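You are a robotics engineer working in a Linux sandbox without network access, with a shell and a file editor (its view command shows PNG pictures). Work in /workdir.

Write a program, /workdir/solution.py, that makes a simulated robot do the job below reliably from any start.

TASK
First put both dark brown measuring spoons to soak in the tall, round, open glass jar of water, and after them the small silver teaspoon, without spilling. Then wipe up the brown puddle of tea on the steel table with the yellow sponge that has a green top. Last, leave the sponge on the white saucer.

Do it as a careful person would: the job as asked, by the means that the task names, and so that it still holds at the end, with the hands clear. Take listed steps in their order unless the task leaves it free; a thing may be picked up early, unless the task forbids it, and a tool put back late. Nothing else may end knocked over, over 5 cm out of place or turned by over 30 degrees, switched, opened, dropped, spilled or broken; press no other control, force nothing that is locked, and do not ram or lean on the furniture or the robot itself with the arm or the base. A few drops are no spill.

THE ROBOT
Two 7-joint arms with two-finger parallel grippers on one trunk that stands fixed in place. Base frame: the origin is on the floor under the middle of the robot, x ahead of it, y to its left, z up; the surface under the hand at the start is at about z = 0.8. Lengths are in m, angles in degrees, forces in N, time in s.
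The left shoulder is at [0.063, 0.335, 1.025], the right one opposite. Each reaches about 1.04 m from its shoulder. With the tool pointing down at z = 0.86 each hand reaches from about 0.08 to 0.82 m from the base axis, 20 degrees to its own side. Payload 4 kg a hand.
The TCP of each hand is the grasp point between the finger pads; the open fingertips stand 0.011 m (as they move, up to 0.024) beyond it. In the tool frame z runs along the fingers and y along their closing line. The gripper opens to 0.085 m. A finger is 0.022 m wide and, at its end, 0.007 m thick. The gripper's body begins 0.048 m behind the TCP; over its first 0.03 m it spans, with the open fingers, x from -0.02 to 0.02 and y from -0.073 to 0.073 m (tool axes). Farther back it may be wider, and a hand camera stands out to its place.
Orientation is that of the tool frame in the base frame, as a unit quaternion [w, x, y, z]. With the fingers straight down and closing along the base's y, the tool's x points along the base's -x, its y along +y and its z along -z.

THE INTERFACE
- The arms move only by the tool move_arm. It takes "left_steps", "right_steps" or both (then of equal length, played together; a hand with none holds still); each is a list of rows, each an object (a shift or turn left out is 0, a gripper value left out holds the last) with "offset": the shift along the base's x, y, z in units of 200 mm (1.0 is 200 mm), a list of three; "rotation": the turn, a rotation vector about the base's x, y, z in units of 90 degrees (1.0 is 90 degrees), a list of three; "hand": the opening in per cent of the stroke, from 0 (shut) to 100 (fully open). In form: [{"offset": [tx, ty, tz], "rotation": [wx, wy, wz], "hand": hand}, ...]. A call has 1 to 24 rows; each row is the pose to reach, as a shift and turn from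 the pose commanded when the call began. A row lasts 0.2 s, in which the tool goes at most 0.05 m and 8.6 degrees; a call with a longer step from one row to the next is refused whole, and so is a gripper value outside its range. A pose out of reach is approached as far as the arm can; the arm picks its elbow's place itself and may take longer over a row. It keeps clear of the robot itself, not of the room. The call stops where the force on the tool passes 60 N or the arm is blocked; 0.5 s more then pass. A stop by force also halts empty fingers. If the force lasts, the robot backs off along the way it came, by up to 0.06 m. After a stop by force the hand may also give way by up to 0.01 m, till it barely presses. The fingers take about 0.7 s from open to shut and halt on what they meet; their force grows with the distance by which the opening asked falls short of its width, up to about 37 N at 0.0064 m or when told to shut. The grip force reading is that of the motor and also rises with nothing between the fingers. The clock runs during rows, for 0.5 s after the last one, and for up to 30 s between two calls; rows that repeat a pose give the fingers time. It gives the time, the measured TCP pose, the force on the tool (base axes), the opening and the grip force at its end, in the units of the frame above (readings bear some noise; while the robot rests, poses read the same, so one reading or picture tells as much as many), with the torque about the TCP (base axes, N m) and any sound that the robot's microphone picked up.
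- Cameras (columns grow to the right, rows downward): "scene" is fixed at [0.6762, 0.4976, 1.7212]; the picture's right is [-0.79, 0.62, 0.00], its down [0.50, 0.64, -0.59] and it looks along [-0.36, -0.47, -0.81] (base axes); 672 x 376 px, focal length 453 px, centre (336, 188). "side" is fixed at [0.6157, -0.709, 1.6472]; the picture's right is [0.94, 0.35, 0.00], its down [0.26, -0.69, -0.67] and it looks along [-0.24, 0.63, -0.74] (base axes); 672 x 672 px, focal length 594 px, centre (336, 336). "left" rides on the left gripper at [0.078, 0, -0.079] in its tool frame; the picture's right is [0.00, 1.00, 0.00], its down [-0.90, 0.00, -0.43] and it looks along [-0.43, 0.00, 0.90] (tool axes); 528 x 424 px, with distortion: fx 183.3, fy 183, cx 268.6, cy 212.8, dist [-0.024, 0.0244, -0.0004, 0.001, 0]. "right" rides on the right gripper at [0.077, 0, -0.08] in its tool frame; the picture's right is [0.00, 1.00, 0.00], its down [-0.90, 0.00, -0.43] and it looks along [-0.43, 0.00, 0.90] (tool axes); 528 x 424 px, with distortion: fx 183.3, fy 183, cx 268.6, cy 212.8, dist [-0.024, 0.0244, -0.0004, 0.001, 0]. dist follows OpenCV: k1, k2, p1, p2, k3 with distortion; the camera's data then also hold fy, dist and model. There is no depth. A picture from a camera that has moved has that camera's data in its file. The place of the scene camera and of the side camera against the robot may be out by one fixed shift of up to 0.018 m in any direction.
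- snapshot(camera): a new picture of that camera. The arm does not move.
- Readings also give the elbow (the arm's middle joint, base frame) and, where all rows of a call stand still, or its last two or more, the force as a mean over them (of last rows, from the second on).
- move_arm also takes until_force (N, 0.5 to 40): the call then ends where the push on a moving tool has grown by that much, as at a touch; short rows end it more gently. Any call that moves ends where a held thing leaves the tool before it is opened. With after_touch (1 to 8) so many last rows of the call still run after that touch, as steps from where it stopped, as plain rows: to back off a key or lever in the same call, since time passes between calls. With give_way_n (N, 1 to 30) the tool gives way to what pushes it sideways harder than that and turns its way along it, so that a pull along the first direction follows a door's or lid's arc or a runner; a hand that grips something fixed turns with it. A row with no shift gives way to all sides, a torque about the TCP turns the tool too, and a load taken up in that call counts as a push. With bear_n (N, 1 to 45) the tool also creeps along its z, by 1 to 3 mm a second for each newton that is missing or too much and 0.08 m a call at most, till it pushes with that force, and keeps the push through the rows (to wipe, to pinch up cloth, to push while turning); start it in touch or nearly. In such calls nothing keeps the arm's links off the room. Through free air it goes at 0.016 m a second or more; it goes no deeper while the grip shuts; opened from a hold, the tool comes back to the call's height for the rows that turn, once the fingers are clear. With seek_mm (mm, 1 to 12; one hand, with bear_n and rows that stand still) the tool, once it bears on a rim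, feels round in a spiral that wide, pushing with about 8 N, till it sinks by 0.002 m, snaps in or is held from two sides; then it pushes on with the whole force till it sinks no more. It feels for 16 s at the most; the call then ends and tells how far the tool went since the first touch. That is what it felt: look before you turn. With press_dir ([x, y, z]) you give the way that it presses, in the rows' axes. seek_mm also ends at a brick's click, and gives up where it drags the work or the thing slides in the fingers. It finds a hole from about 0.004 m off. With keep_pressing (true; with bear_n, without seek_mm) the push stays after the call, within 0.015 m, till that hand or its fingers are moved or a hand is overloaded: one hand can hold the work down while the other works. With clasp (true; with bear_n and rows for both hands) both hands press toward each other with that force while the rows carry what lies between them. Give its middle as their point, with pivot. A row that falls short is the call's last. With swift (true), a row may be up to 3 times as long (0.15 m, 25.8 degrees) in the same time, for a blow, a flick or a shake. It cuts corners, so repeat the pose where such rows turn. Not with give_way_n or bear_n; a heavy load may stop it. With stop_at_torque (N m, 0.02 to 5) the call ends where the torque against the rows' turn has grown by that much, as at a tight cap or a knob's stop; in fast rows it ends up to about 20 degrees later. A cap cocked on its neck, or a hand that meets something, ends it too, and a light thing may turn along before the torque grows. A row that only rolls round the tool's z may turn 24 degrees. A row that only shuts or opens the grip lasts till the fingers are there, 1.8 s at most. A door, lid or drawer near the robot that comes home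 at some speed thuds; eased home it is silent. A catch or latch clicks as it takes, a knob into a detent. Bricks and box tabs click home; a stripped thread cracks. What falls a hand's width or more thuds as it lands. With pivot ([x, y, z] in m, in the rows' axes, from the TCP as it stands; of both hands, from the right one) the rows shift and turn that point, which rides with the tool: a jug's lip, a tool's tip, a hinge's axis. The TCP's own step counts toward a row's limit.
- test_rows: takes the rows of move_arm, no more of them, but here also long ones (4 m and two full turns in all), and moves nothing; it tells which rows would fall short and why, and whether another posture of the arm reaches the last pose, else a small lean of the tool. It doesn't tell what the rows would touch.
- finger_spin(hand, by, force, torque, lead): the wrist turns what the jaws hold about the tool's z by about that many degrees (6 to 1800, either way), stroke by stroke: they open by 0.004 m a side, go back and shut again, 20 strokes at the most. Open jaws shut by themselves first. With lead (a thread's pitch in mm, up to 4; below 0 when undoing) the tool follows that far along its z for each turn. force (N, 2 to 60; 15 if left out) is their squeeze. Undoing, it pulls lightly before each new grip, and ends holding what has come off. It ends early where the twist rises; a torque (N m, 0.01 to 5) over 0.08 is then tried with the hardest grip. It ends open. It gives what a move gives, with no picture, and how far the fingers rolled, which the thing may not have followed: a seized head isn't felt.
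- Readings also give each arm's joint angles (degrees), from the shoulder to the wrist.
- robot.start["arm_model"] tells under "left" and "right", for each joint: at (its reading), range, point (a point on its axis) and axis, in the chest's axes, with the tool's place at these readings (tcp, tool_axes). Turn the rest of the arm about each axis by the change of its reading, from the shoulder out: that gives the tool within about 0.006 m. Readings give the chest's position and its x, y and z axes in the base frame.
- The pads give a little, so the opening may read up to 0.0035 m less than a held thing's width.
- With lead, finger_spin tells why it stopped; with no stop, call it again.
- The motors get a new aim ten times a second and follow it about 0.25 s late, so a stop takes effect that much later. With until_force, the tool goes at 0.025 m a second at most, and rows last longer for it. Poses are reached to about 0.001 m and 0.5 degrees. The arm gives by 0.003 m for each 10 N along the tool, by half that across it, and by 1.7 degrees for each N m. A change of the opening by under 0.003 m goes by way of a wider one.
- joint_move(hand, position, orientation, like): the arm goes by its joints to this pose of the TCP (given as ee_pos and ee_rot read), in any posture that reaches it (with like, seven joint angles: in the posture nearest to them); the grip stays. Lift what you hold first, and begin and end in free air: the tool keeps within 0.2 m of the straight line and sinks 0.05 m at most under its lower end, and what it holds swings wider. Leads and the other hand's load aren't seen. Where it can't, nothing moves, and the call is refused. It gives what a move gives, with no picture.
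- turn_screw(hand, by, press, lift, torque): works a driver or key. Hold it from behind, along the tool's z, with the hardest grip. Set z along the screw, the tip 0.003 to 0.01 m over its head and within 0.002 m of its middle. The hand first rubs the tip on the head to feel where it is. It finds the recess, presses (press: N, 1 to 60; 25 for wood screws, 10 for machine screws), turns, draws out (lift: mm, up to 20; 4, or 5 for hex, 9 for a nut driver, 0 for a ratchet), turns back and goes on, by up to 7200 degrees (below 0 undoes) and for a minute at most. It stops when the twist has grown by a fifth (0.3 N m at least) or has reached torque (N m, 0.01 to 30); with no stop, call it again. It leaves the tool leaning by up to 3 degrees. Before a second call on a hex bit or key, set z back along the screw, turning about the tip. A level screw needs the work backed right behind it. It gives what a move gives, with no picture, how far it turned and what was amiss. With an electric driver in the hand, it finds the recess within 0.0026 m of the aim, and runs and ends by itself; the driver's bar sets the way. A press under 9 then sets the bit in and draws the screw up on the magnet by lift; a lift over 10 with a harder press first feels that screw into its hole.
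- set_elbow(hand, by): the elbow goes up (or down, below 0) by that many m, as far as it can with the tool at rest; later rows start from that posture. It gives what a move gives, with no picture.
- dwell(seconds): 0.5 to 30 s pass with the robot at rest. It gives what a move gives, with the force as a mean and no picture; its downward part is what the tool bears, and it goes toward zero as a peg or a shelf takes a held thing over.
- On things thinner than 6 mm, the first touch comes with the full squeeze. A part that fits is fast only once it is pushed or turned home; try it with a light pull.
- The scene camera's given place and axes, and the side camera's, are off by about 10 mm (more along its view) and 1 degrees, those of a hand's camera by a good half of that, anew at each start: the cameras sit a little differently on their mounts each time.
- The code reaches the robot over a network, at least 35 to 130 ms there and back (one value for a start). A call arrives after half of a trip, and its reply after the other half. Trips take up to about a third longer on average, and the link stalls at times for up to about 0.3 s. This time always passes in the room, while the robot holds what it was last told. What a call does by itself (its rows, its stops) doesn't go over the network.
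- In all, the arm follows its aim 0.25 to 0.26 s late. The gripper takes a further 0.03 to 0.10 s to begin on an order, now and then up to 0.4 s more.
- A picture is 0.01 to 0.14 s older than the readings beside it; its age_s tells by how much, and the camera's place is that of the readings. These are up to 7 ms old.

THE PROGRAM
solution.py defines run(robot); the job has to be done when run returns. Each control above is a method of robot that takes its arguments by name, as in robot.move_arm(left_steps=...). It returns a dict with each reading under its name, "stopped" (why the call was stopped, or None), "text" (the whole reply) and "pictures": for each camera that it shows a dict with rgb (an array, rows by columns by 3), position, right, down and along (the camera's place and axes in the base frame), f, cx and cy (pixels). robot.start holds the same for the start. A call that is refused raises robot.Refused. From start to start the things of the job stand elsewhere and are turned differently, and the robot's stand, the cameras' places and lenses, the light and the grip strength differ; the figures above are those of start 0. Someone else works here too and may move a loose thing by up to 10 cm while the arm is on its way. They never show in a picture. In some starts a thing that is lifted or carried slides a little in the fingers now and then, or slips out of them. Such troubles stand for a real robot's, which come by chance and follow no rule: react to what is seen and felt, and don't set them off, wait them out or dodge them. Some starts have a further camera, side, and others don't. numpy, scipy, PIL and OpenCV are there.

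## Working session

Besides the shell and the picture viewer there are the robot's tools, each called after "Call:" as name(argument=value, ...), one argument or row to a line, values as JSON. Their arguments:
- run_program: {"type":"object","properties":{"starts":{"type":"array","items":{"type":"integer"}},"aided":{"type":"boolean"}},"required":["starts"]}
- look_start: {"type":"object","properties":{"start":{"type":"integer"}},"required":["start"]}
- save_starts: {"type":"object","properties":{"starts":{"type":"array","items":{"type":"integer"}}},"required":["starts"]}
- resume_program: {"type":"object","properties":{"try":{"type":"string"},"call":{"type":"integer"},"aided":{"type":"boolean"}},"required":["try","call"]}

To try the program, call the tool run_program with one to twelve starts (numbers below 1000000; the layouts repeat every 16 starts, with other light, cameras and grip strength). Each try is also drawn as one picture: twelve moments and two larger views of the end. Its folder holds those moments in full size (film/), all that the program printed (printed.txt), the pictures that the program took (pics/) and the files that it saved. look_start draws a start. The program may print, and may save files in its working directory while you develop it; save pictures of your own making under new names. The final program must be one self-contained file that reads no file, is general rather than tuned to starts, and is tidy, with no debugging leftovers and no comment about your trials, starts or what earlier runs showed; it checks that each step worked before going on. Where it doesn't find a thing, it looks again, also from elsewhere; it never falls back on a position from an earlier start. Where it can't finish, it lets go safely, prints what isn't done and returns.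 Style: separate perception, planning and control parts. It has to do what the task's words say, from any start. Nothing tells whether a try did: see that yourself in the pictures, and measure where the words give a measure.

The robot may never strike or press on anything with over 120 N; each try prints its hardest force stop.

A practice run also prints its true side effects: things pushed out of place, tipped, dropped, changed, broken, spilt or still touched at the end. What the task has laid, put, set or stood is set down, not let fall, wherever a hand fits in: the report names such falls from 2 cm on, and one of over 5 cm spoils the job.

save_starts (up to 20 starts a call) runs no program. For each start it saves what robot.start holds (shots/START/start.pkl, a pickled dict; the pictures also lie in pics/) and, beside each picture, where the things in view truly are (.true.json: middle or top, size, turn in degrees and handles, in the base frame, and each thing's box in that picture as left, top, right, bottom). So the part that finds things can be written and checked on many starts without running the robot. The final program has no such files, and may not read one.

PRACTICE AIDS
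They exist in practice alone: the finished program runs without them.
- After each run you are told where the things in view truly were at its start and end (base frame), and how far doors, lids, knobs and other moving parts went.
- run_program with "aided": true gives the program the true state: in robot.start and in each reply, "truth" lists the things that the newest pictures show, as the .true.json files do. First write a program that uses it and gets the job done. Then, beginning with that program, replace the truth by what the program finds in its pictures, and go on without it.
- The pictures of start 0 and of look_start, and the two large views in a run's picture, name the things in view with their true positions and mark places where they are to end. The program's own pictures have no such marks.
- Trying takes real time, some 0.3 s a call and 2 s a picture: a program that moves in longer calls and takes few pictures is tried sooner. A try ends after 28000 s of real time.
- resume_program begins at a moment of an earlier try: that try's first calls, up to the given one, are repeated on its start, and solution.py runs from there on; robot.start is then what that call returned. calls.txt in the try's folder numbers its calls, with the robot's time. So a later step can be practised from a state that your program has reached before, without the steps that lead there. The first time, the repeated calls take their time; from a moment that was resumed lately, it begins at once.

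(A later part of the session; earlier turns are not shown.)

```bash
cd /workdir && cat src/c_see.py | head -520
```

```text
# ======================================================================================
# Perception: pictures and outlines
# ======================================================================================

CELL = 0.0025


@dataclass(frozen=True)
class Cue:
    """What marks a thing's edge: a mix of log colours that is lower inside it or, with no mix, any contrast.

    Edges steeper than faint (per pixel) all count much alike.
    """
    mix: tuple
    faint: float
    blur: float = 0.8

    def edges(self, light):
        """The gradient, and the field that weights() is tested against."""
        channel = cv2.GaussianBlur(light @ np.float32(self.mix or (1 / 3,) * 3), (0, 0), self.blur)
        gx, gy = (cv2.Sobel(channel, cv2.CV_32F, *order, scale=1 / 8) for order in ((1, 0), (0, 1)))
        gradient = np.dstack([gx, gy])
        if self.mix:
            return gradient, gradient / np.sqrt(gx * gx + gy * gy + self.faint**2)[..., None]
        grain = cv2.GaussianBlur(np.dstack([gx * gx - gy * gy, 2 * gx * gy, gx * gx + gy * gy]), (0, 0), 0.6)
        return gradient, grain[..., :2] / (grain[..., 2:] + self.faint**2)

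    def weights(self, normals):
        x, y = normals[..., 0], normals[..., 1]
        return normals if self.mix else np.stack([x * x - y * y, 2 * x * y], -1)


DARK = Cue((1 / 3, 1 / 3, 1 / 3), 0.06)
WATER_BLUE = Cue((1, -0.5, -0.5), 0.008, blur=1.2)
GREEN = Cue((1, -1, 0), 0.04)
CONTRAST = Cue((), 0.012)


def sample(image, pixels):
    flat = pixels.reshape(-1, 2).T[::-1]
    channels = np.moveaxis(np.atleast_3d(image), 2, 0)
    values = [ndimage.map_coordinates(channel, flat, order=1, mode="nearest") for channel in channels]
    return np.stack(values, -1).reshape(*pixels.shape[:-1], -1)


class View:
    """A picture of a hand camera; mount is the camera's place and rotation vector in the tool frame."""

    def __init__(self, picture, tool_pose, mount):
        self.picture = picture
        self.light = np.log(picture["rgb"].astype(np.float32) + 12)
        self.edges = functools.cache(lambda cue, light=self.light: cue.edges(light))
        self.focal = np.array([picture["f"], picture.get("fy", picture["f"])])
        self.centre = np.array([picture["cx"], picture["cy"]])
        self.distortion = picture.get("dist", np.zeros(5))
        self.last_free_row = picture["cy"] + 0.1 * picture["f"]
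        self.place(tool_pose, mount)

    def place(self, tool_pose, mount):
        self.tool_pose, self.mount = tool_pose, mount
        axes = tool_axes(tool_pose)
        self.position = tool_pose[:3] + axes @ mount[:3]
        self.axes = axes @ Rotation.from_rotvec(mount[3:]).as_matrix()
        return self

    def with_mount(self, mount):
        return copy.copy(self).place(self.tool_pose, mount)

    def in_tool_frame(self):
        """The same view for things fixed to the tool, which may lie between the fingers."""
        return self.down_to(1.1).place(np.array([0, 0, 0, 0, 180, 0]), self.mount)

    def down_to(self, slope):
        """The same view, used only as far as this below the picture's centre (in focal lengths)."""
        view = copy.copy(self)
        view.last_free_row = self.centre[1] + slope * self.focal[1]
        return view

    def project(self, points):
        """Pixels of the points; those behind the camera land far outside the picture."""
        x, y, depth = np.moveaxis((points - self.position) @ self.axes, -1, 0)
        x, y = (np.where(depth > 0.01, np.clip(v / np.maximum(depth, 0.01), -3, 3), 3) for v in (x, y))
        k1, k2, p1, p2, k3 = self.distortion
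        r2 = np.minimum(x * x + y * y, 4)
        gain = 1 + r2 * (k1 + r2 * (k2 + r2 * k3))
        bent = [x * gain + 2 * p1 * x * y + p2 * (r2 + 2 * x * x), y * gain + p1 * (r2 + 2 * y * y) + 2 * p2 * x * y]
        return np.stack(bent, -1) * self.focal + self.centre

    def shows(self, pixels):
        """True for pixels inside the picture and above the fingers."""
        return (pixels > 2).all(-1) & (pixels[..., 0] < self.light.shape[1] - 3) & (pixels[..., 1] < self.last_free_row)

    def from_above(self, grid, z):
        """The picture laid flat on a level plane, and the part of that which it shows."""
        pixels = self.project(np.dstack([grid, np.full(grid.shape[:2], z)])).astype(np.float32)
        return cv2.remap(self.light, pixels, None, cv2.INTER_LINEAR, borderMode=cv2.BORDER_REPLICATE), self.shows(pixels)


def ground_grid(low, high):
    """The (x, y) of each cell of a map; x grows with the column and y with the row."""
    return np.dstack(np.meshgrid(np.arange(low[0], high[0], CELL), np.arange(low[1], high[1], CELL)))


def grid_round(middle, reach):
    return ground_grid(middle[:2] - reach, middle[:2] + reach)


@dataclass
class Outline:
    """Points on a thing's edges, with the edges' directions (anticlockwise as seen).

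    part numbers the pieces that are judged apart.
    """
    points: np.ndarray
    tangents: np.ndarray
    part: np.ndarray
    cue: Cue

    @classmethod
    def of(cls, curves, cue, parts=None):
        """From a list of polylines."""
        steps = np.vstack([np.diff(curve, axis=0) for curve in curves])
        return cls(np.vstack([(curve[1:] + curve[:-1]) / 2 for curve in curves]),
                   steps / np.linalg.norm(steps, axis=1, keepdims=True),
                   np.repeat(parts or range(len(curves)), [len(curve) - 1 for curve in curves]), cue)

    def moved(self, axes, origin):
        return replace(self, points=self.points @ axes.T + origin, tangents=self.tangents @ axes.T)

    def only(self, chosen):
        return Outline(self.points[chosen], self.tangents[chosen], self.part[chosen], self.cue)

    def at(self, place):
        """Lying at (x, y, angle), or at (x, y) if it is round."""
        return self.moved(turn(2, place[2] if len(place) > 2 else 0), [*place[:2], 0])

    def projected(self, view):
        """Its pixels, and its outward normals there."""
        pixels = view.project(self.points)
        along = view.project(self.points + 0.001 * self.tangents) - pixels
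        return pixels, along[:, ::-1] * [-1, 1] / (np.linalg.norm(along, axis=1, keepdims=True) + 1e-9)

    def support(self, view):
        """How well each point lies on an edge of the picture (1 at best), and whether it is in view."""
        pixels, normals = self.projected(view)
        shown = view.shows(pixels)
        return (sample(view.edges(self.cue)[1], pixels) * self.cue.weights(normals)).sum(1) * shown, shown

    def score(self, views):
        return sum(self.support(view)[0].mean() for view in views)

    def visible_score(self, view, least_share):
        """The mean support of what is in view, for an outline of which a part is hidden."""
        support, shown = self.support(view)
        return support.sum() / max(shown.sum(), least_share * len(shown))

    def part_scores(self, views):
        """The mean support of each part; low for a part of which little is in view."""
        support, shown = np.sum([self.support(view) for view in views], axis=0)
        return np.bincount(self.part, support) / np.maximum(np.bincount(self.part, shown), 0.7 * np.bincount(self.part))

    def nearest_edges(self, view, reach):
        """The strongest edge within reach (pixels) of each point: its pixel, and its normal or zero if there is none."""
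        pixels, normals = self.projected(view)
        steps = np.arange(-reach, reach + 0.1, 0.2)
        rise = (sample(view.edges(self.cue)[0], pixels[:, None] + steps[:, None] * normals[:, None]) * normals[:, None]).sum(-1)
        rise = rise if self.cue.mix else np.abs(rise)
        peak = np.maximum(rise - 0.7 * rise.max(1, keepdims=True), 0) + 1e-9
        found = view.shows(pixels) & (rise.max(1) > np.maximum(rise[:, [0, -1]].max(1), self.cue.faint / 2))
        return pixels + (peak @ steps / peak.sum(1))[:, None] * normals, normals * found[:, None]


def ellipse(middle, half_length, half_width, count, first=0, last=360):
    flat = heading(np.linspace(first, last, count + 1)) * [half_length, half_width]
    return np.column_stack([flat, np.zeros(count + 1)]) + middle


def search(views, outline, grid, angles, count, allowed=True):
    """The likeliest places (x, y, angle) of an outline on a map."""
    parts = [outline.part == part for part in np.unique(outline.part)]
    reach = int(np.linalg.norm(outline.points[:, :2], axis=1).max() / CELL) + 2
    shape = [fft.next_fast_len(size + reach, real=True) for size in grid.shape[:2]]
    spectra = []
    for part in parts:
        flat = [view.from_above(grid, outline.points[part, 2].mean()) for view in views]
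        total = sum(outline.cue.edges(light)[1] * (shown & allowed)[..., None] for light, shown in flat)
        total = total / np.sqrt(np.maximum(sum(shown for _, shown in flat), 1))[..., None]
        spectra.append(fft.rfft2(np.moveaxis(np.float32(total), 2, 0), shape))
    best, best_angle = np.full(grid.shape[:2], -np.inf), np.zeros(grid.shape[:2])
    for angle in angles:
        turned = outline.at((0, 0, angle))
        weights = outline.cue.weights(turned.tangents[:, 1::-1] * [1, -1])
        columns, rows = -np.round(turned.points[:, :2] / CELL).astype(int).T
        kernels = np.zeros((len(parts), 2, *shape), np.float32)
        for kernel, part in zip(kernels, parts):
            np.add.at(kernel, (slice(None), rows[part], columns[part]), weights[part].T / part.sum())
        matches = fft.irfft2((fft.rfft2(kernels) * spectra).sum(1), shape)[:, :grid.shape[0], :grid.shape[1]]
        score = matches.mean(0) + matches.min(0)
        best_angle[score > best] = angle
        best = np.maximum(best, score)
    peaks = np.argwhere(best == ndimage.maximum_filter(best, 9))
    peaks = peaks[np.argsort(-best[tuple(peaks.T)])[:count]]
    return [np.array([*grid[row, column], best_angle[row, column]]) for row, column in peaks]


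def climb(score, start, steps):
    """The nearest maximum of a score; steps gives the size of each value's first changes."""
    start, steps = np.asarray(start, float), np.asarray(steps, float)
    simplex = np.vstack([np.zeros(len(steps)), np.eye(len(steps))])
    result = optimize.minimize(lambda change: -score(start + change * steps), simplex[0], method="Nelder-Mead",
                               options={"initial_simplex": simplex, "xatol": 0.03, "fatol": 1e-3})
    return start + result.x * steps


def fit_to_edges(model, start, spread, reaches):
    """The values that lay a model on the pictures' edges; model(values) lists (view, outline, weight)."""
    def misfit(change, values, edges):
        values = values + change * spread
        offsets = [weight * ((view.project(outline.points) - pixels) * normals).sum(1)
                   for (view, outline, weight), (pixels, normals) in zip(model(values), edges)]
        return np.concatenate([*offsets, (values - start) / spread])

    values = start
    for reach in reaches:
        edges = [outline.nearest_edges(view, reach) for view, outline, _ in model(values)]
        fit = optimize.least_squares(misfit, np.zeros(len(start)), loss="soft_l1", args=(values, edges), max_nfev=8)
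        values = values + fit.x * spread
    return values


def refine(views, outline, place):
    return climb(lambda place: outline.at(place).score(views), place, [0.002, 0.002, 2])


def locate(views, outline, grid, least, angles=(0,), count=1, allowed=True):
    """(quality, place) of up to count places where each part of the outline scores well enough, best first."""
    places = [refine(views, outline, place) for place in search(views, outline, grid, angles, count + 2, allowed)]
    found = []
    for quality, place in sorted(((outline.at(place).part_scores(views).min(), place) for place in places),
                                 key=lambda entry: -entry[0]):
        if quality >= least and all(distance(place, other) > 0.015 for _, other in found):
            found.append((quality, place))
    return found[:count]


# ======================================================================================
# Perception: the cameras' mounts
# ======================================================================================

def pad_outline():
    """The edges of the wide open finger pads that a hand's own camera sees, in the tool frame."""
    near, far, tip, root = 0.0125, -0.0105, 0.0107, -0.0281
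    face, bevel, back = 0.04285, 0.0434, 0.0487
    lines = np.array([[(near, bevel, root + 0.002), (near, bevel, tip - 0.003)],
                      [(near - 0.003, bevel, tip), (far + 0.003, face, tip)],
                      [(far, face, tip - 0.003), (far, face, root + 0.003)],
                      [(near, back, tip - 0.013), (near, back, root + 0.002)],
                      [(near, back - 0.001, root), (near, bevel + 0.001, root)]])
    lines = np.vstack([lines, lines[:, ::-1] * [1, -1, 1]])
    return Outline.of([np.linspace(a, b, 5 + int(np.linalg.norm(b - a) / 0.002)) for a, b in lines], DARK)


def stated_mount(picture, tool_pose):
    axes = tool_axes(tool_pose)
    turned = np.array([picture[name] for name in ("right", "down", "along")]) @ axes
    return np.concatenate([(picture["position"] - tool_pose[:3]) @ axes, Rotation.from_matrix(turned.T).as_rotvec()])


class Calibration:
    """Finds how a hand camera really sits, from views taken with the fingers wide open."""

    def __init__(self, views):
        """The fingers, which stay put while all else blurs in the pictures' mean, give the camera's shift."""
        mean = {**views[0].picture, "rgb": np.mean([view.picture["rgb"] for view in views], 0)}
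        self.views, self.pads = views, pad_outline()
        self.fingers = View(mean, views[0].tool_pose, views[0].mount).in_tool_frame()
        roughly = replace(self.pads, cue=replace(DARK, blur=2.5))
        shifts = itertools.product(*(np.arange(-reach, reach, 0.003) for reach in (0.021, 0.018, 0.027)))
        self.mount = max((self.fingers.mount + [*shift, 0, 0, 0] for shift in shifts),
                         key=lambda mount: roughly.score([self.fingers.with_mount(mount)]))
        self.refine([], tilt_spread=0.0005)

    def refine(self, things, tilt_spread=0.009):
        """Things on the table, as (outline, place), give its tilt: all views must show them at one place."""
        def model(values):
            mount, places = values[:6], values[6:].reshape(-1, 3)
            views = [view.with_mount(mount) for view in self.views]
            outlines = [outline.at(place) for (outline, _), place in zip(things, places)]
            return [(self.fingers.with_mount(mount), self.pads, 3.0), *itertools.product(views, outlines, [1.0])]

        start = np.concatenate([self.mount, *(place for _, place in things)])
        spread = np.array([0.01] * 3 + [tilt_spread] * 3 + [0.02, 0.02, 10] * len(things))
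        self.mount = fit_to_edges(model, start, spread, (5, 3.5, 2.5, 2))[:6]


# ======================================================================================
# Perception: the things
# ======================================================================================

def spoon_outline(kind):
    """The spoon's middle is over the origin and its bowl lies along x."""
    along = np.arange(0, kind.handle[-1][0], 0.003)
    right = np.column_stack([along, -kind.width(along) / 2, TABLE_Z + kind.height(along)])
    left = (right * [1, -1, 1])[::-1]
    bowl = ellipse([kind.bowl_at, 0, TABLE_Z + kind.bowl_height], kind.bowl_length / 2, kind.bowl_width / 2, 36, -160, 160)
    outline = Outline.of([right, left, np.linspace(left[-1], right[0], 7), bowl], DARK if kind.dark else CONTRAST, [0, 0, 0, 1])
    return outline.at((-kind.length / 2, 0))


def circle_outline(radius, z, cue):
    return Outline.of([ellipse([0, 0, z], radius, radius, 40, first, first + 180) for first in (0, 180)], cue)


def sponge_outline(bottom_z):
    corners = np.array([[x * SPONGE_LENGTH / 2, y * SPONGE_WIDTH / 2, bottom_z + SPONGE_HEIGHT]
                        for x, y in ((-1, -1), (1, -1), (1, 1), (-1, 1), (-1, -1))])
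    return Outline.of([np.linspace(a, b, 21)[2:-2] for a, b in itertools.pairwise(corners)], GREEN, [0, 1, 0, 1])


SPOON_OUTLINES = {kind: spoon_outline(kind) for kind in (MEASURING_SPOON, FACE_DOWN_SPOON, TEASPOON)}
WATER_OUTLINE = circle_outline(0.0473, WATER_Z, WATER_BLUE)
SAUCER_OUTLINE = circle_outline(SAUCER_RADIUS, TABLE_Z + SAUCER_HEIGHT, CONTRAST)
SPONGE_OUTLINES = {bottom_z: sponge_outline(bottom_z) for bottom_z in (TABLE_Z, SAUCER_BED_Z)}
TABLE_GRID = ground_grid((0.15, -0.68), (0.95, 0.68))
ALL_ANGLES = np.arange(0, 360, 5)


def find_landmarks(views):
    """The plainest things on the table, as (outline, place); they show up even through roughly known cameras."""
    wanted = ((SPOON_OUTLINES[MEASURING_SPOON], ALL_ANGLES, 2), (SAUCER_OUTLINE, (0,), 1))
    return [(outline, place) for outline, angles, count in wanted
            for _, place in locate(views, outline, TABLE_GRID, 0.4, angles, count)]


def find_jar(views, grid, least=0.45):
    """The glass hardly shows, but the water's surface does."""
    return next((place[:2] for _, place in locate(views, WATER_OUTLINE, grid, least)), None)


def find_saucer(views, grid):
    return next((place[:2] for _, place in locate(views, SAUCER_OUTLINE, grid, 0.6)), None)


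def find_sponge(views, grid):
    found = [(quality, Sponge(place[:2], place[2], bottom_z)) for bottom_z, outline in SPONGE_OUTLINES.items()
             for quality, place in locate(views, outline, grid, 0.45, np.arange(0, 180, 9))]
    return best_of(found)


def sponge_in_fingers(view):
    """True if the sponge's green top runs evenly through the fingers."""
    view = view.in_tool_frame()
    along = np.arange(-0.07, 0.07, 0.002)
    light = sample(view.light, view.project(np.outer(along, [1, 0, 0]) + [0, 0, -0.004]))
    green = along[light[:, 1] - light[:, 0] > 0.15]
    return len(green) > 30 and abs(green.mean()) < 0.012


def find_spoons(views, kind, grid, count, scene):
    """Up to count spoons of a kind that lie on the table, the surest first."""
    allowed = np.ones(grid.shape[:2], bool)
    for thing, a, b, radius, _ in scene.blocks():
        if not (isinstance(thing, Spoon) and thing.kind.name == kind.name) and thing is not scene.saucer:
            allowed &= segment_distance(grid, a, b) > radius + 0.004
    found = []
    for way in WAYS_TO_LIE[kind]:
        if sum(quality > 0.8 for quality, _ in found) < count:
            places = locate(views, SPOON_OUTLINES[way], grid, 0.55 if kind.dark else 0.42, ALL_ANGLES, count, allowed)
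            found += [(quality, Spoon(way, place[:2], place[2])) for quality, place in places]
    spoons = []
    for _, spoon in sorted(found, key=lambda entry: -entry[0]):
        if all(distance(spoon.middle, other.middle) > 0.015 for other in spoons):
            spoons.append(spoon)
    return spoons[:count]


def still_there(view, outline, place, reach):
    """True if a thing, of which a part may be hidden, lies within reach of where it was seen."""
    steps = np.linspace(-reach, reach, 9)
    start = max((place + [dx, dy, 0] for dx in steps for dy in steps), key=lambda place: outline.at(place).score([view]))
    place_now = refine([view], outline, start)
    return outline.at(place_now).visible_score(view, 0.3) > 0.45 and distance(place_now, place) < 1.5 * reach


def find_hold(view, hold):
    """The spoon as it now sits in the fingers, where it may have slid and pivoted; None if it isn't seen."""
    view, whole = view.in_tool_frame(), SPOON_OUTLINES[hold.kind]
    beyond_fingers = whole.only(whole.points[:, 0] + hold.kind.length / 2 > hold.kind.grip_at + 0.014)

    def outline(slip):
        slipped = hold.slipped(*slip)
        return beyond_fingers.moved(slipped.axes, slipped.origin)

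    def match(slip):
        return outline(slip).visible_score(view, 0.4) - abs(slip[0]) / 400 - abs(slip[1]) * 4

    trials = itertools.product(np.arange(-40, 31, 2.0), np.arange(-0.018, 0.013, 0.002), [0], [-1, 0, 1], [0])
    slip = fit_to_edges(lambda slip: [(view, outline(slip), 2.0)], np.array(max(trials, key=match)),
                        np.array([10, 0.005, 0.0005, 1, 0.0005]), (4, 3, 2))
    return hold.slipped(*slip) if outline(slip).visible_score(view, 0.4) > 0.4 else None


def standing_out(view, kind):
    """For each pixel, from 0 to 1, how much darker (or, for silver, brighter) it is than its surroundings."""
    grey = view.picture["rgb"].mean(2).astype(np.uint8)
    rise = view.light.mean(2) - np.log(cv2.medianBlur(grey, 61) + 12.0)
    return np.clip(-rise / 0.2 if kind.dark else rise / 0.1, 0, 1).astype(np.float32)


def possible_stands(kind):
    """All ways (bowl, end) in which a spoon may stand in the jar, from the jar's axis."""
    def disc(radius, step):
        points = np.array(list(itertools.product(np.arange(-radius, radius + 1e-6, step), repeat=2)))
        return points[np.linalg.norm(points, axis=1) <= radius]

    floor = JAR_FLOOR_Z + kind.bowl_length / 2
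    bowls = np.array([[*spot, z] for spot in disc(0.033, 0.004) for z in (floor, floor + 0.016, floor + 0.032)])
    ends = disc(0.064, 0.004)
    bowls, ends = np.repeat(bowls, len(ends), 0), np.tile(ends, (len(bowls), 1))
    rise = np.sqrt(np.maximum(kind.bowl_at**2 - distance(bowls, ends) ** 2, 0))
    return np.stack([bowls, np.column_stack([ends, bowls[:, 2] + rise])], 1)


def find_standing(views, jar, kind, most):
    """The spoons of a kind that stand in the jar, from views of its inside: lines that stand out in all of them."""
    low, step = np.array([-0.07, -0.07, TABLE_Z]), np.array([0.002, 0.002, 0.004])
    voxels = np.moveaxis(np.indices((71, 71, 58)), 0, -1) * step + low + [*jar, 0]
    stands = possible_stands(kind)
    images, pixels = [standing_out(view, kind) for view in views], [view.project(voxels) for view in views]
    found = []
    while len(found) < most:
        filled = np.min([sample(image, at)[..., 0] for image, at in zip(images, pixels)], 0)
        wide = ndimage.uniform_filter(filled, (11, 11, 5))

        def along(values, share):
            points = stands[:, 0] + share * (stands[:, 1] - stands[:, 0])
            return values[tuple(np.round((points - low) / step).astype(int).T)]

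        scores = (sum(along(filled, share) for share in np.linspace(0.1, 0.97, 16)) + 4 * along(wide, 0)) / 20
        if scores.max() < 0.5:
            break
        found.append(stands[scores.argmax()])
        for view, image in zip(views, images):
            centres, radii = standing_spheres(found[-1:])
            centres = centres + [*jar, 0]
            sizes = (radii + 0.002) * view.focal[0] / ((centres - view.position) @ view.axes[:, 2])
            for centre, size in zip(view.project(centres), sizes):
                cv2.circle(image, np.round(centre).astype(int).tolist(), round(size), 0.2, -1)
    return found


def standing_spheres(standing):
    """Centres and radii of balls that together make up the measuring spoons in the jar."""
    kind = MEASURING_SPOON
    along = np.append(np.arange(0, kind.handle[-1][0], 0.006), kind.bowl_at)
    radii = np.append(kind.width(along[:-1]) / 2, kind.bowl_width / 2)
    centres = [end + np.outer(along / kind.bowl_at, bowl - end) for bowl, end in standing]
    return np.reshape(centres, (-1, 3)), np.tile(radii, len(standing))


def tea_patches(views, grid, least_tint):
    """The patches of the table that are tinted like tea, each as its cells' (x, y), the largest first."""
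    tints = []
    for view in views:
        light, shown = view.from_above(grid, TABLE_Z)
        if shown.any():
            tint = -np.diff(cv2.GaussianBlur(light, (0, 0), 0.8), axis=2)
            tints.append(np.ma.masked_where(np.dstack([~shown] * 2), tint - np.median(tint[shown], 0)))
    red, yellow = np.moveaxis(np.ma.median(np.ma.stack(tints), 0).filled(0), 2, 0)
    labels, count = ndimage.label((yellow > least_tint) & (red > 0) & (red < yellow))
    return sorted((grid[labels == label] for label in range(1, count + 1)), key=len, reverse=True)


def find_puddle(views, sponge):
    patches = [patch for patch in tea_patches(views, TABLE_GRID, 0.11)
               if len(patch) * CELL**2 > 0.001 and (sponge is None or distance(patch.mean(0), sponge.middle) > 0.065)]
    return next(iter(patches), None)


def find_tea_left(views, puddle):
    """The cells in and round the puddle's place that still show tea."""
    patches = tea_patches(views, grid_round(puddle.mean(0), 0.15), 0.07)
    return np.vstack([np.zeros((0, 2))] + [patch for patch in patches if len(patch) >= 3
                                           and distance(patch.mean(0), puddle).min() < 0.04])
```

```bash
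cd /workdir && cat src/d_plan.py src/e_ctl.py
```

```text
# ======================================================================================
# Planning
# ======================================================================================

CLUTTER_HEIGHT, BACK_CLUTTER_HEIGHT = 0.105, 0.28
HIGH_CRUISE, LOW_CRUISE = TABLE_Z + 0.23, TABLE_Z + 0.08


def fingertip_z(opening):
    """How far the fingertips stand beyond the TCP."""
    return float(np.interp(opening, [0, 0.02, 0.03, 0.05, 0.07, 0.085], [0.024, 0.0237, 0.0232, 0.021, 0.0165, 0.011]))


def cross_section(x_low, x_high, y_half, z, spacing=0.012):
    """Points round a rectangular cross-section of the hand."""
    xs = np.linspace(x_low, x_high, 2 + int((x_high - x_low) / spacing))
    ys = np.linspace(-y_half, y_half, 2 + int(2 * y_half / spacing))
    return [(x, y, z) for x in xs for y in ys if x in (x_low, x_high) or abs(y) == y_half]


def hand_points(opening):
    """Points on the skin of the hand and the wrist, in the tool frame."""
    tip, half = fingertip_z(opening), opening / 2
    points = []
    for back in np.linspace(0, 0.0375, 7):
        points += cross_section(-0.011, 0.011, half + 0.0075, tip - back, 0.03)
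    for back, depth, width in ((0.042, 0.0135, half + 0.02), (0.046, 0.0135, half + 0.028), (0.051, 0.0135, half + 0.031),
                               (0.056, 0.019, half + 0.035), (0.066, 0.019, 0.044 + 0.4 * opening),
                               (0.077, 0.019, 0.054 + 0.3 * opening), (0.088, 0.02, 0.063 + 0.2 * opening)):
        points += cross_section(-depth, depth, width, tip - back)
    points += cross_section(-0.02, 0.02, 0.07, -0.075) + cross_section(-0.038, 0.038, 0.04, -0.075, 0.02)
    for z in (-0.087, -0.105, -0.125):
        points += cross_section(-0.057, 0.102, 0.025, z, 0.02) + cross_section(-0.03, 0.03, 0.045, z, 0.02)
    for z in (-0.14, -0.175):
        points += cross_section(-0.04, 0.083, 0.05, z, 0.025)
    for z in np.arange(-0.2, -0.37, -0.04):
        points += [(*(0.047 * heading(angle)), z) for angle in range(0, 360, 45)]
    return np.array(points)


def block_distance(sideways, above):
    """Distance from an upright block, given those from its side and from its top."""
    return np.hypot(np.maximum(sideways, 0), np.maximum(above, 0)) + np.minimum(np.maximum(sideways, above), 0)


class Space:
    """The room that one hand may move in."""

    def __init__(self, scene, side, other_arm, handled):
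        self.scene, self.side, self.other_arm = scene, side, other_arm
        self.blocks = [block[1:] for block in scene.blocks() if all(block[0] is not thing for thing in handled)]
        self.blocks += [(np.zeros(2), np.zeros(2), 0.04, 2.0)]
        self.blocks += [(shoulder(s)[:2], shoulder(s)[:2], 0.06, 1.1) for s in MIRROR]
        ground = np.array(scene.open_ground + [np.array([x, y]) for x in (-0.3, 0.2) for y in (-0.45, 0.45)])
        self.ground_edges, self.back_x = ConvexHull(ground).equations, ground[:, 0].max()

    def gaps_to_things(self, points):
        gaps = [block_distance(segment_distance(points[..., :2], a, b) - radius, points[..., 2] - top).min()
                for a, b, radius, top in self.blocks]
        return gaps + [segment_distance(points, a, b).min() - 0.1 for a, b in itertools.pairwise(self.other_arm)]

    def gap_to_things(self, points):
        return min(self.gaps_to_things(points))

    def gap_to_clutter(self, points):
        inside = -(points[..., :2] @ self.ground_edges[:, :2].T + self.ground_edges[:, 2]).max(-1)
        height = points[..., 2] - TABLE_Z
        return min(block_distance(inside, height - CLUTTER_HEIGHT).min(),
                   block_distance(self.back_x + 0.05 - points[..., 0], height - BACK_CLUTTER_HEIGHT).min())

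    def gaps(self, poses, body):
        """The least gap to each thing, to the clutter and to the table."""
        points = placed(poses, body)
        return np.array([*self.gaps_to_things(points), self.gap_to_clutter(points), points[..., 2].min() - TABLE_Z])

    def route(self, start, goal, body, cruise):
        """Waypoints from start to goal that keep clear and within the joints' ranges, or None."""
        if joint_margin(self.side, goal) < -2:
            return None
        least_margin = min(0.0, joint_margin(self.side, start) - 2, joint_margin(self.side, goal) - 2)
        least_gaps = np.minimum(0.025, np.minimum(self.gaps(start, body), self.gaps(goal, body)) - 0.003)

        def free(*waypoints):
            path = sample_path(waypoints)
            return (joint_margin(self.side, path) >= least_margin
                    and all((self.gaps(poses, body) >= least_gaps).all() for poses in (path[::4], path)))

        plain = (waypoints for waypoints in plain_routes(start, goal, cruise) if free(start, *waypoints))
        return next(plain, None) or winding_route(start, goal, free)


def plain_routes(start, goal, cruise):
    """Straight there, or up, across and down: first at the cruising height, then at others."""
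    if distance(start, goal) < 0.15 or min(start[2], goal[2]) >= cruise:
        yield [goal]
    heights = [TABLE_Z + height for height in (0.08, 0.14, 0.23, 0.28, 0.33)]
    for height in sorted(heights, key=lambda height: abs(height - cruise) + (height < cruise)):
        up, over = at_height(start, max(height, start[2])), at_height(goal, max(height, goal[2]))
        for first in (shifted(up, *(0.3 * (goal - start)[:2])), up):
            yield [first, over, goal]
            for shift, yaw, tilt in ((0.4, 1, 0), (0.4, 0.5, 0), (0.4, 0.5, 1), (0.4, 0, 1), (1, 1, 0)):
                yield [first, first + (over - first) * [shift, shift, tilt, yaw, tilt, tilt], over, goal]


def winding_route(start, goal, free):
    """Grows a tree of free moves from each end till the two meet; None if they don't."""
    def apart(a, b):
        return path_lengths([a, b], 0.1, 40)[-1]

    def nearest(tree, pose):
        return min(tree, key=lambda branch: apart(branch[-1], pose))

    random, trees = np.random.default_rng(0), ([[start]], [[goal]])
    for grown, spread in zip(itertools.cycle((0, 1)), np.linspace(0.12, 0.4, 900)):
        aim = start + (goal - start) * random.random(6) + random.normal(size=6) * [spread, spread, spread / 2, 30, 12, 0]
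        branch = nearest(trees[grown], aim)
        branch = [*branch, branch[-1] + (aim - branch[-1]) / max(apart(branch[-1], aim), 1)]
        if free(*branch[-2:]):
            trees[grown].append(branch)
            other = nearest(trees[1 - grown], branch[-1])
            if free(branch[-1], other[-1]):
                return straightened(other + branch[::-1] if grown else branch + other[::-1], free)
    return None


def straightened(poses, free):
    """The waypoints after the first pose, without those that can be cut off."""
    last = next(i for i in range(len(poses) - 1, 0, -1) if i == 1 or free(poses[0], poses[i]))
    return [poses[last]] + (straightened(poses[last:], free) if last < len(poses) - 1 else [])


def yaw_turns(side, yaw):
    """The unwrapped values of a yaw that this arm's wrist may take."""
    first = yaw % 360 - 360 * (side == "right")
    return [value for value in (first - 360, first, first + 360) if -90 < -MIRROR[side] * value < 450]


def way_to_look(space, start, body, cruise, targets, spots, liked_yaw=None, lowest=-0.55):
    """The way to a pose with the camera at one of the spots (best first) and the targets in clear view.

    lowest tells how far toward the fingers the view is free, as a slope against the tool's z.
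    """
    yaws, pitches = np.meshgrid(-MIRROR[space.side] * np.arange(-30, 391, 15), [0, -12, 12, -25, 25, -38, 38, 50])
    poses = np.zeros((yaws.size, 6))
    poses[:, 3], poses[:, 4] = yaws.ravel(), pitches.ravel()
    axes = tool_axes(poses)
    turning = np.abs(poses[:, 3] - (start[3] if liked_yaw is None else liked_yaw)) / 90 + np.abs(poses[:, 4]) / 30
    options = []
    for rank, spot in enumerate(spots):
        x, y, z = np.moveaxis((np.asarray(targets) - spot) @ axes, -1, 0)
        in_view = ((x < 0.36 * z) & (x > lowest * z) & (np.abs(y) < 0.9 * z)).all(1)
        poses[:, :3] = spot - axes @ CAMERA_IN_TOOL
        margins = joint_margins(space.side, poses)
        costs = rank / 2 + turning + np.maximum(15 - margins, 0) / 8
        options += [(costs[i], poses[i].copy()) for i in np.flatnonzero(in_view & (margins > 2))]
    options.sort(key=lambda option: option[0])
    free = (pose for _, pose in options if space.gaps(pose, body).min() > 0.025)
    return next(filter(None, (space.route(start, pose, body, cruise) for pose in itertools.islice(free, 5))), None)


def spots_over(middle, heights, direction, shifts=(0, 0.03, -0.03, 0.07, -0.07)):
    return [np.array([*(middle[:2] + shift * heading(direction)), TABLE_Z + height])
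            for height in heights for shift in shifts]


def spots_beside_jar(jar, dip_yaw):
    """Places from which the right camera sees the water past the left hand."""
    sides = bearing(shoulder("right")[:2] - jar) + np.array([40, 15, 65, -10, -35, 85])
    sides = sorted(sides, key=lambda side: -min(abs(wrap(side - dip_yaw - 180)), 70))
    return [np.array([*(jar + reach * heading(side)), z])
            for side in sides for reach, z in ((0.2, 1.2), (0.26, 1.22), (0.33, 1.25))]


@dataclass
class Grasp:
    """The pose at which the fingers shut, and their opening on the way down."""
    pose: np.ndarray
    opening: float

    def above(self, height):
        return shifted(self.pose, dz=height)


def rate_grasp(space, grasp):
    """Higher is better; None if the hand can't get down there."""
    descent = np.array([grasp.above(height) for height in (0.06, 0.03, 0.0)])
    margin = joint_margin(space.side, descent)
    if margin < -2:
        return None
    points = placed(descent, hand_points(grasp.opening))
    to_things, to_clutter = space.gap_to_things(points), space.gap_to_clutter(points)
    if to_things < 0.003:
        return None
    return min(margin, 10) / 10 + min(to_things, 0.02) / 0.01 + min(to_clutter, 0) / 0.015


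def best_grasp(space, options):
    """The best of (grasp, penalty) pairs, or None."""
    ratings = [(rate_grasp(space, grasp), penalty, grasp) for grasp, penalty in options]
    return best_of((rating - penalty, grasp) for rating, penalty, grasp in ratings if rating is not None)


def spoon_grasp(space, spoon):
    """Fingers on both edges of the handle, their tips on the table; best with the bowl under the camera."""
    along = spoon.kind.grip_at
    opening = spoon.kind.width(along) + 0.017
    options = []
    for yaw, roll in itertools.product(yaw_turns(space.side, spoon.angle + 180), (0, -8, 8, -16, 16)):
        tips = spoon.point(along, abs(np.sin(np.radians(roll))) * (opening / 2 + 0.0075))
        options.append((Grasp(pose_placing([0, 0, fingertip_z(opening)], tips, yaw, 0, roll), opening), abs(roll) / 4))
    return best_grasp(space, options)


@dataclass
class Dip:
    """A spoon is lowered straight down to the release pose, where its bowl is over spot (from the jar's axis)."""
    release: np.ndarray
    spot: np.ndarray
    bowl_z: float

    def with_bowl_at(self, z):
        return shifted(self.release, dz=z - self.bowl_z)

    @property
    def over(self):
        return self.with_bowl_at(HANDLES_TOP_Z + 0.035)


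def release_opening(hold):
    return hold.kind.width(hold.kind.grip_at) + 0.01


def dip_options(hold, hand):
    """Release poses at yaw 0 for a jar at the origin, as low as the hand fits, each with a rating."""
    steps = np.arange(-0.03, 0.031, 0.005)
    floor = JAR_FLOOR_Z + hold.kind.bowl_length / 2 - 0.002
    poses = np.array([pose_placing(hold.bowl, [x, y, floor], 0, hold.angle - lean, roll)
                      for x, y, lean, roll in itertools.product(steps, steps, (8, 14, 20), (-8, 0, 8))
                      if np.hypot(x, y) <= 0.03])
    points = placed(poses, hand)
    from_rim = np.maximum(np.abs(distance(points, (0, 0)) - (JAR_RADIUS + JAR_INNER_RADIUS) / 2) - 0.0015, 0)
    needed = JAR_RIM_Z + np.sqrt(np.maximum(0.006**2 - from_rim**2, 0)) - points[..., 2]
    lifts = np.where(from_rim < 0.006, needed, 0).max(1).clip(0)
    poses[:, 2] += lifts
    spoon = placed(poses, hold.points())
    from_wall = JAR_INNER_RADIUS - np.where(spoon[..., 2] < JAR_RIM_Z + 0.005, distance(spoon, (0, 0)), 0).max(1)
    lean = hold.angle - poses[:, 4]
    ratings = 700 * np.minimum(from_wall, 0.007) - 200 * lifts + lean / 8 - np.abs(poses[:, 5]) / 16
    fit = (from_wall > 0.003) & (lifts + floor < JAR_RIM_Z - 0.015)
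    return poses[fit], ratings[fit]


def clearance_from(standing):
    """A function that gives, for sets of points that come straight down, the least gap to the spoons in the jar."""
    low, step, gaps = np.array([-0.1, -0.1, TABLE_Z]), 0.002, np.ones((101, 101, 116), np.float32)
    for centre, radius in zip(*standing_spheres(standing)):
        x, y, z = (np.float32(cells * step + offset) for cells, offset in zip(np.indices(gaps.shape, sparse=True), low - centre))
        gaps = np.minimum(gaps, np.sqrt(x * x + y * y + np.maximum(z, 0) ** 2) - np.float32(radius))

    def least_gap(points):
        cells = np.moveaxis(np.round((points - low) / step).astype(int), -1, 0)
        return gaps.ravel()[np.ravel_multi_index(cells, gaps.shape, mode="clip")].min(-1)

    return least_gap


def plan_dip(space, hold, liked_yaw=None, blocked=()):
    """The dip that keeps best clear of the jar, of the spoons in it and of the spots found blocked; or None."""
    jar, body = space.scene.jar, hand_points(release_opening(hold))
    poses, ratings = dip_options(hold, body)
    if not len(poses):
        return None
    spoon, hand = placed(poses, hold.points()), placed(poses, body[body[:, 2] > -0.09])
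    bowls = placed(poses, hold.bowl[None])[:, 0]
    sunk = spoon - np.outer(np.maximum(bowls[:, 2] - JAR_FLOOR_Z - 0.04, 0), [0, 0, 1])[:, None]
    gap = clearance_from(space.scene.standing)
    liked_yaw, pull = (280, 1 / 60) if liked_yaw is None else (liked_yaw, 1 / 12)
    rated = []
    for yaw in np.arange(180, 381, 10):
        about = turn(2, yaw)
        turned = np.column_stack([poses[:, :3] @ about.T + [*jar, 0], poses[:, 3] + yaw, poses[:, 4:]])
        raised = turned + np.outer(HANDLES_TOP_Z + 0.035 - bowls[:, 2], np.eye(6)[2])
        margins = np.minimum(joint_margins(space.side, turned), joint_margins(space.side, raised))
        if margins.max() < 1:
            continue
        spots = (bowls @ about.T)[:, :2]
        total = (ratings + np.minimum(margins, 15) / 4 - pull * abs(yaw - liked_yaw)
                 + 800 * np.minimum(gap(spoon @ about.T), 0.005) + 400 * np.minimum(gap(sunk @ about.T), 0.005)
                 + 1500 * np.minimum(gap(hand @ about.T), 0.006)
                 - sum(600 * np.maximum(0.025 - distance(spots, spot), 0) for spot in blocked))
        best = np.argmax(np.where(margins >= 1, total, -np.inf))
        dip = Dip(turned[best], spots[best], bowls[best, 2])
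        points = placed(dip.release, body)
        if joint_margin(space.side, sample_path([dip.over, dip.release])) > 0 and space.gap_to_things(points) > 0.01:
            rated.append((total[best] + 500 * min(space.gap_to_clutter(points) - 0.01, 0), dip))
    return best_of(rated)


def sponge_pose(middle, yaw, pitch, bottom_z=TABLE_Z):
    """The fingertips end a little above the sponge's underside."""
    return pose_placing(np.array([0, 0, 0.021]), [*middle, bottom_z + 0.007], yaw, pitch)


def sponge_grasp(space, sponge, on_saucer):
    """Across the sponge's width; over the saucer the fingertips stay above its rim."""
    bottom_z = SAUCER_BED_Z + 0.005 if on_saucer else TABLE_Z
    return best_grasp(space, [(Grasp(sponge_pose(sponge.middle, yaw, pitch, bottom_z), FULL_OPENING), abs(pitch) / 6)
                              for flip in (0, 180) for yaw in yaw_turns(space.side, sponge.angle + flip)
                              for pitch in (0, -12, 12)])


def sponge_points():
    """The outline of the held sponge, in the tool frame."""
    return np.array(cross_section(-SPONGE_LENGTH / 2, SPONGE_LENGTH / 2, SPONGE_WIDTH / 2, 0.026, 0.02))


def wiping_strokes(space, tea, start_yaw, pitch):
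    """Corners of a path that takes the sponge, broadside on, over all of the tea; None if there is no room."""
    body = np.vstack([hand_points(SPONGE_WIDTH), sponge_points()])
    rated = []
    for yaw, overshoot in itertools.product(-MIRROR[space.side] * np.arange(-30, 391, 15), (0.02, 0.005, -0.012)):
        along, across = tea @ heading(yaw), tea @ heading(yaw + 90)
        low, high = along.min() + 0.03, along.max() - 0.03
        lanes = np.linspace(low, high, 2 + int((high - low) / 0.055)) if high > low else [(low + high) / 2]
        reach = max(np.ptp(across) / 2 + overshoot, 0.012)
        ends = (across.min() + across.max()) / 2 + np.array([-reach, reach])
        corners = np.array([sponge_pose(lane * heading(yaw) + end * heading(yaw + 90), yaw, pitch)
                            for i, lane in enumerate(lanes) for end in ends[::(-1) ** i]])
        path = sample_path([shifted(corners[0], dz=0.05), *corners])
        margin = joint_margin(space.side, path)
        if margin > 0:
            points = placed(path, body)
            gap = min(space.gap_to_things(points), 0.025 + 0.3 * space.gap_to_clutter(points))
            rating = 400 * min(gap, 0.025) + min(margin, 15) / 5 - abs(yaw - start_yaw) / 120 + 60 * overshoot
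            if gap > 0.002:
                rated.append((rating, corners))
    return best_of(rated)


def saucer_grasp(space, start_yaw, pitch):
    """The pose at which the held sponge lies in the middle of the saucer."""
    return best_grasp(space, [(Grasp(sponge_pose(space.scene.saucer, yaw, pitch, SAUCER_BED_Z), FULL_OPENING),
                               abs(yaw - start_yaw) / 180) for yaw in -MIRROR[space.side] * np.arange(-30, 391, 15)])

# ======================================================================================
# Control
# ======================================================================================

class Setback(Exception):
    """A step did not work out; the table has to be looked at again."""


@dataclass
class Load:
    """What a hand holds: points on it in the tool frame, and the grasp that took it from the table."""
    points: np.ndarray
    grasp: Grasp


class Arm:
    """Moves one arm through poses and keeps its latest readings."""

    MAX_ROWS = 20

    def __init__(self, robot, side):
        self.robot, self.side = robot, side
        self.reply = robot.start
        self.aim = self.pose
        self.mount = stated_mount(robot.start["pictures"][side], self.pose)
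        self.load = None

    def view(self):
        return View(self.robot.snapshot(camera=self.side)["pictures"][self.side], self.pose, self.mount)

    def reading(self, name):
        return self.reply[f"{self.side}_{name}"]

    @property
    def opening(self):
        return self.reading("opening")

    @property
    def pose(self):
        """The measured pose."""
        w, x, y, z = self.reading("ee_rot")
        turned = Rotation.from_quat([x, y, z, w]) * Rotation.from_euler("y", 180, degrees=True)
        yaw, roll, pitch = turned.as_euler("ZXY", degrees=True)
        pose = np.array([*self.reading("ee_pos"), yaw, -pitch, roll])
        swing = bearing(pose[:3] - WRIST_TO_TCP * tool_axes(pose)[:, 2] - shoulder(self.side))
        rough = rough_yaw(self.side, MIRROR[self.side] * swing, self.reading("joint angles")[6])
        pose[3] = rough + wrap(yaw - rough)
        return pose

    @property
    def line(self):
        """Shoulder, elbow, wrist and TCP."""
        pose = self.pose
        return np.array([shoulder(self.side), self.reading("elbow"), pose[:3] - WRIST_TO_TCP * tool_axes(pose)[:, 2], pose[:3]])

    @property
    def body(self):
        """Points on the hand and on what it holds, in the tool frame."""
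        return np.vstack([hand_points(self.opening), *([self.load.points] if self.load else [])])

    def is_at(self, pose, tolerance, turn_tolerance):
        turned = Rotation.from_matrix(tool_axes(pose) @ tool_axes(self.pose).T).magnitude()
        return np.linalg.norm(pose[:3] - self.pose[:3]) < tolerance and np.degrees(turned) < turn_tolerance

    def play(self, poses, opening=None, **options):
        """One call of move_arm. Returns why it did not get to the last pose, or None."""
        offsets = (poses[:, :3] - self.aim[:3]) / 0.2
        turns = Rotation.from_matrix(tool_axes(poses) @ tool_axes(self.aim).T).as_rotvec(degrees=True) / 90
        rows = [{"offset": offset.tolist(), "rotation": rotation.tolist()} for offset, rotation in zip(offsets, turns)]
        if opening is not None:
            rows[0]["hand"] = stroke_percent(opening)
        try:
            self.reply = self.robot.move_arm(**{f"{self.side}_steps": rows}, **options)
        except self.robot.Refused as refusal:
            return str(refusal)
        stopped = self.reply["stopped"]
        if self.load and (self.opening < 0.002 or "left the tool" in (stopped or "")):
            self.load, stopped = None, "what it held slipped out"
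        if not stopped and not self.is_at(poses[-1], 0.02 if "bear_n" in options else 0.007, 3.0):
            stopped = "the arm fell short"
        self.aim = self.pose if stopped else poses[-1].copy()
        if "bear_n" in options:
            self.aim[2] = self.pose[2]
        return stopped

    def follow(self, waypoints, step=None, turn_step=7.5, opening=None, **options):
        """Goes through the waypoints, easing in and out. Returns why it did not arrive, or None."""
        waypoints = np.vstack([self.aim, waypoints])
        lengths = path_lengths(waypoints, step or (0.03 if self.load else 0.04), turn_step)
        calls = int(np.ceil(lengths[-1] / (self.MAX_ROWS - 2)))
        for begin, end in itertools.pairwise(np.linspace(0, lengths[-1], calls + 1)):
            rows = np.arange(int(np.ceil(end - begin)) + 2)
            speed = np.minimum(np.minimum(rows + 1, rows[::-1] + 1) / 3, 1)
            poses = poses_along(waypoints, lengths, begin + (end - begin) * np.cumsum(speed) / speed.sum())
            if stopped := self.play(poses, opening, **options):
                return stopped
            opening = None
        return None

    def move(self, waypoints, **options):
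        if stopped := self.follow(waypoints, **options):
            raise Setback(f"the {self.side} arm did not arrive: {stopped}")

    def touch(self, waypoints, step, force=2.5):
        """Creeps through the waypoints; True if it met something on the way."""
        stopped = self.follow(waypoints, step=step, turn_step=2.0, until_force=force)
        if stopped and "as much as was asked" not in stopped:
            raise Setback(f"the {self.side} arm did not arrive: {stopped}")
        return bool(stopped)

    def rise(self, height):
        self.move(shifted(self.aim, dz=height), step=0.015)

    def trim(self, goal):
        """Takes out what the arm is off by, at the end of a move."""
        self.aim = shifted(self.aim, *(self.pose - self.aim)[:3])
        if not self.is_at(goal, 0.001, 1.0):
            self.move(goal, step=0.01)

    def set_opening(self, opening):
        self.reply = self.robot.move_arm(**{f"{self.side}_steps": [{"hand": stroke_percent(opening)}]})

    def let_go(self, opening):
        self.load = None
        self.set_opening(opening)


def stroke_percent(opening):
    return float(np.clip(100 * opening / FULL_OPENING, 0, 100))
```

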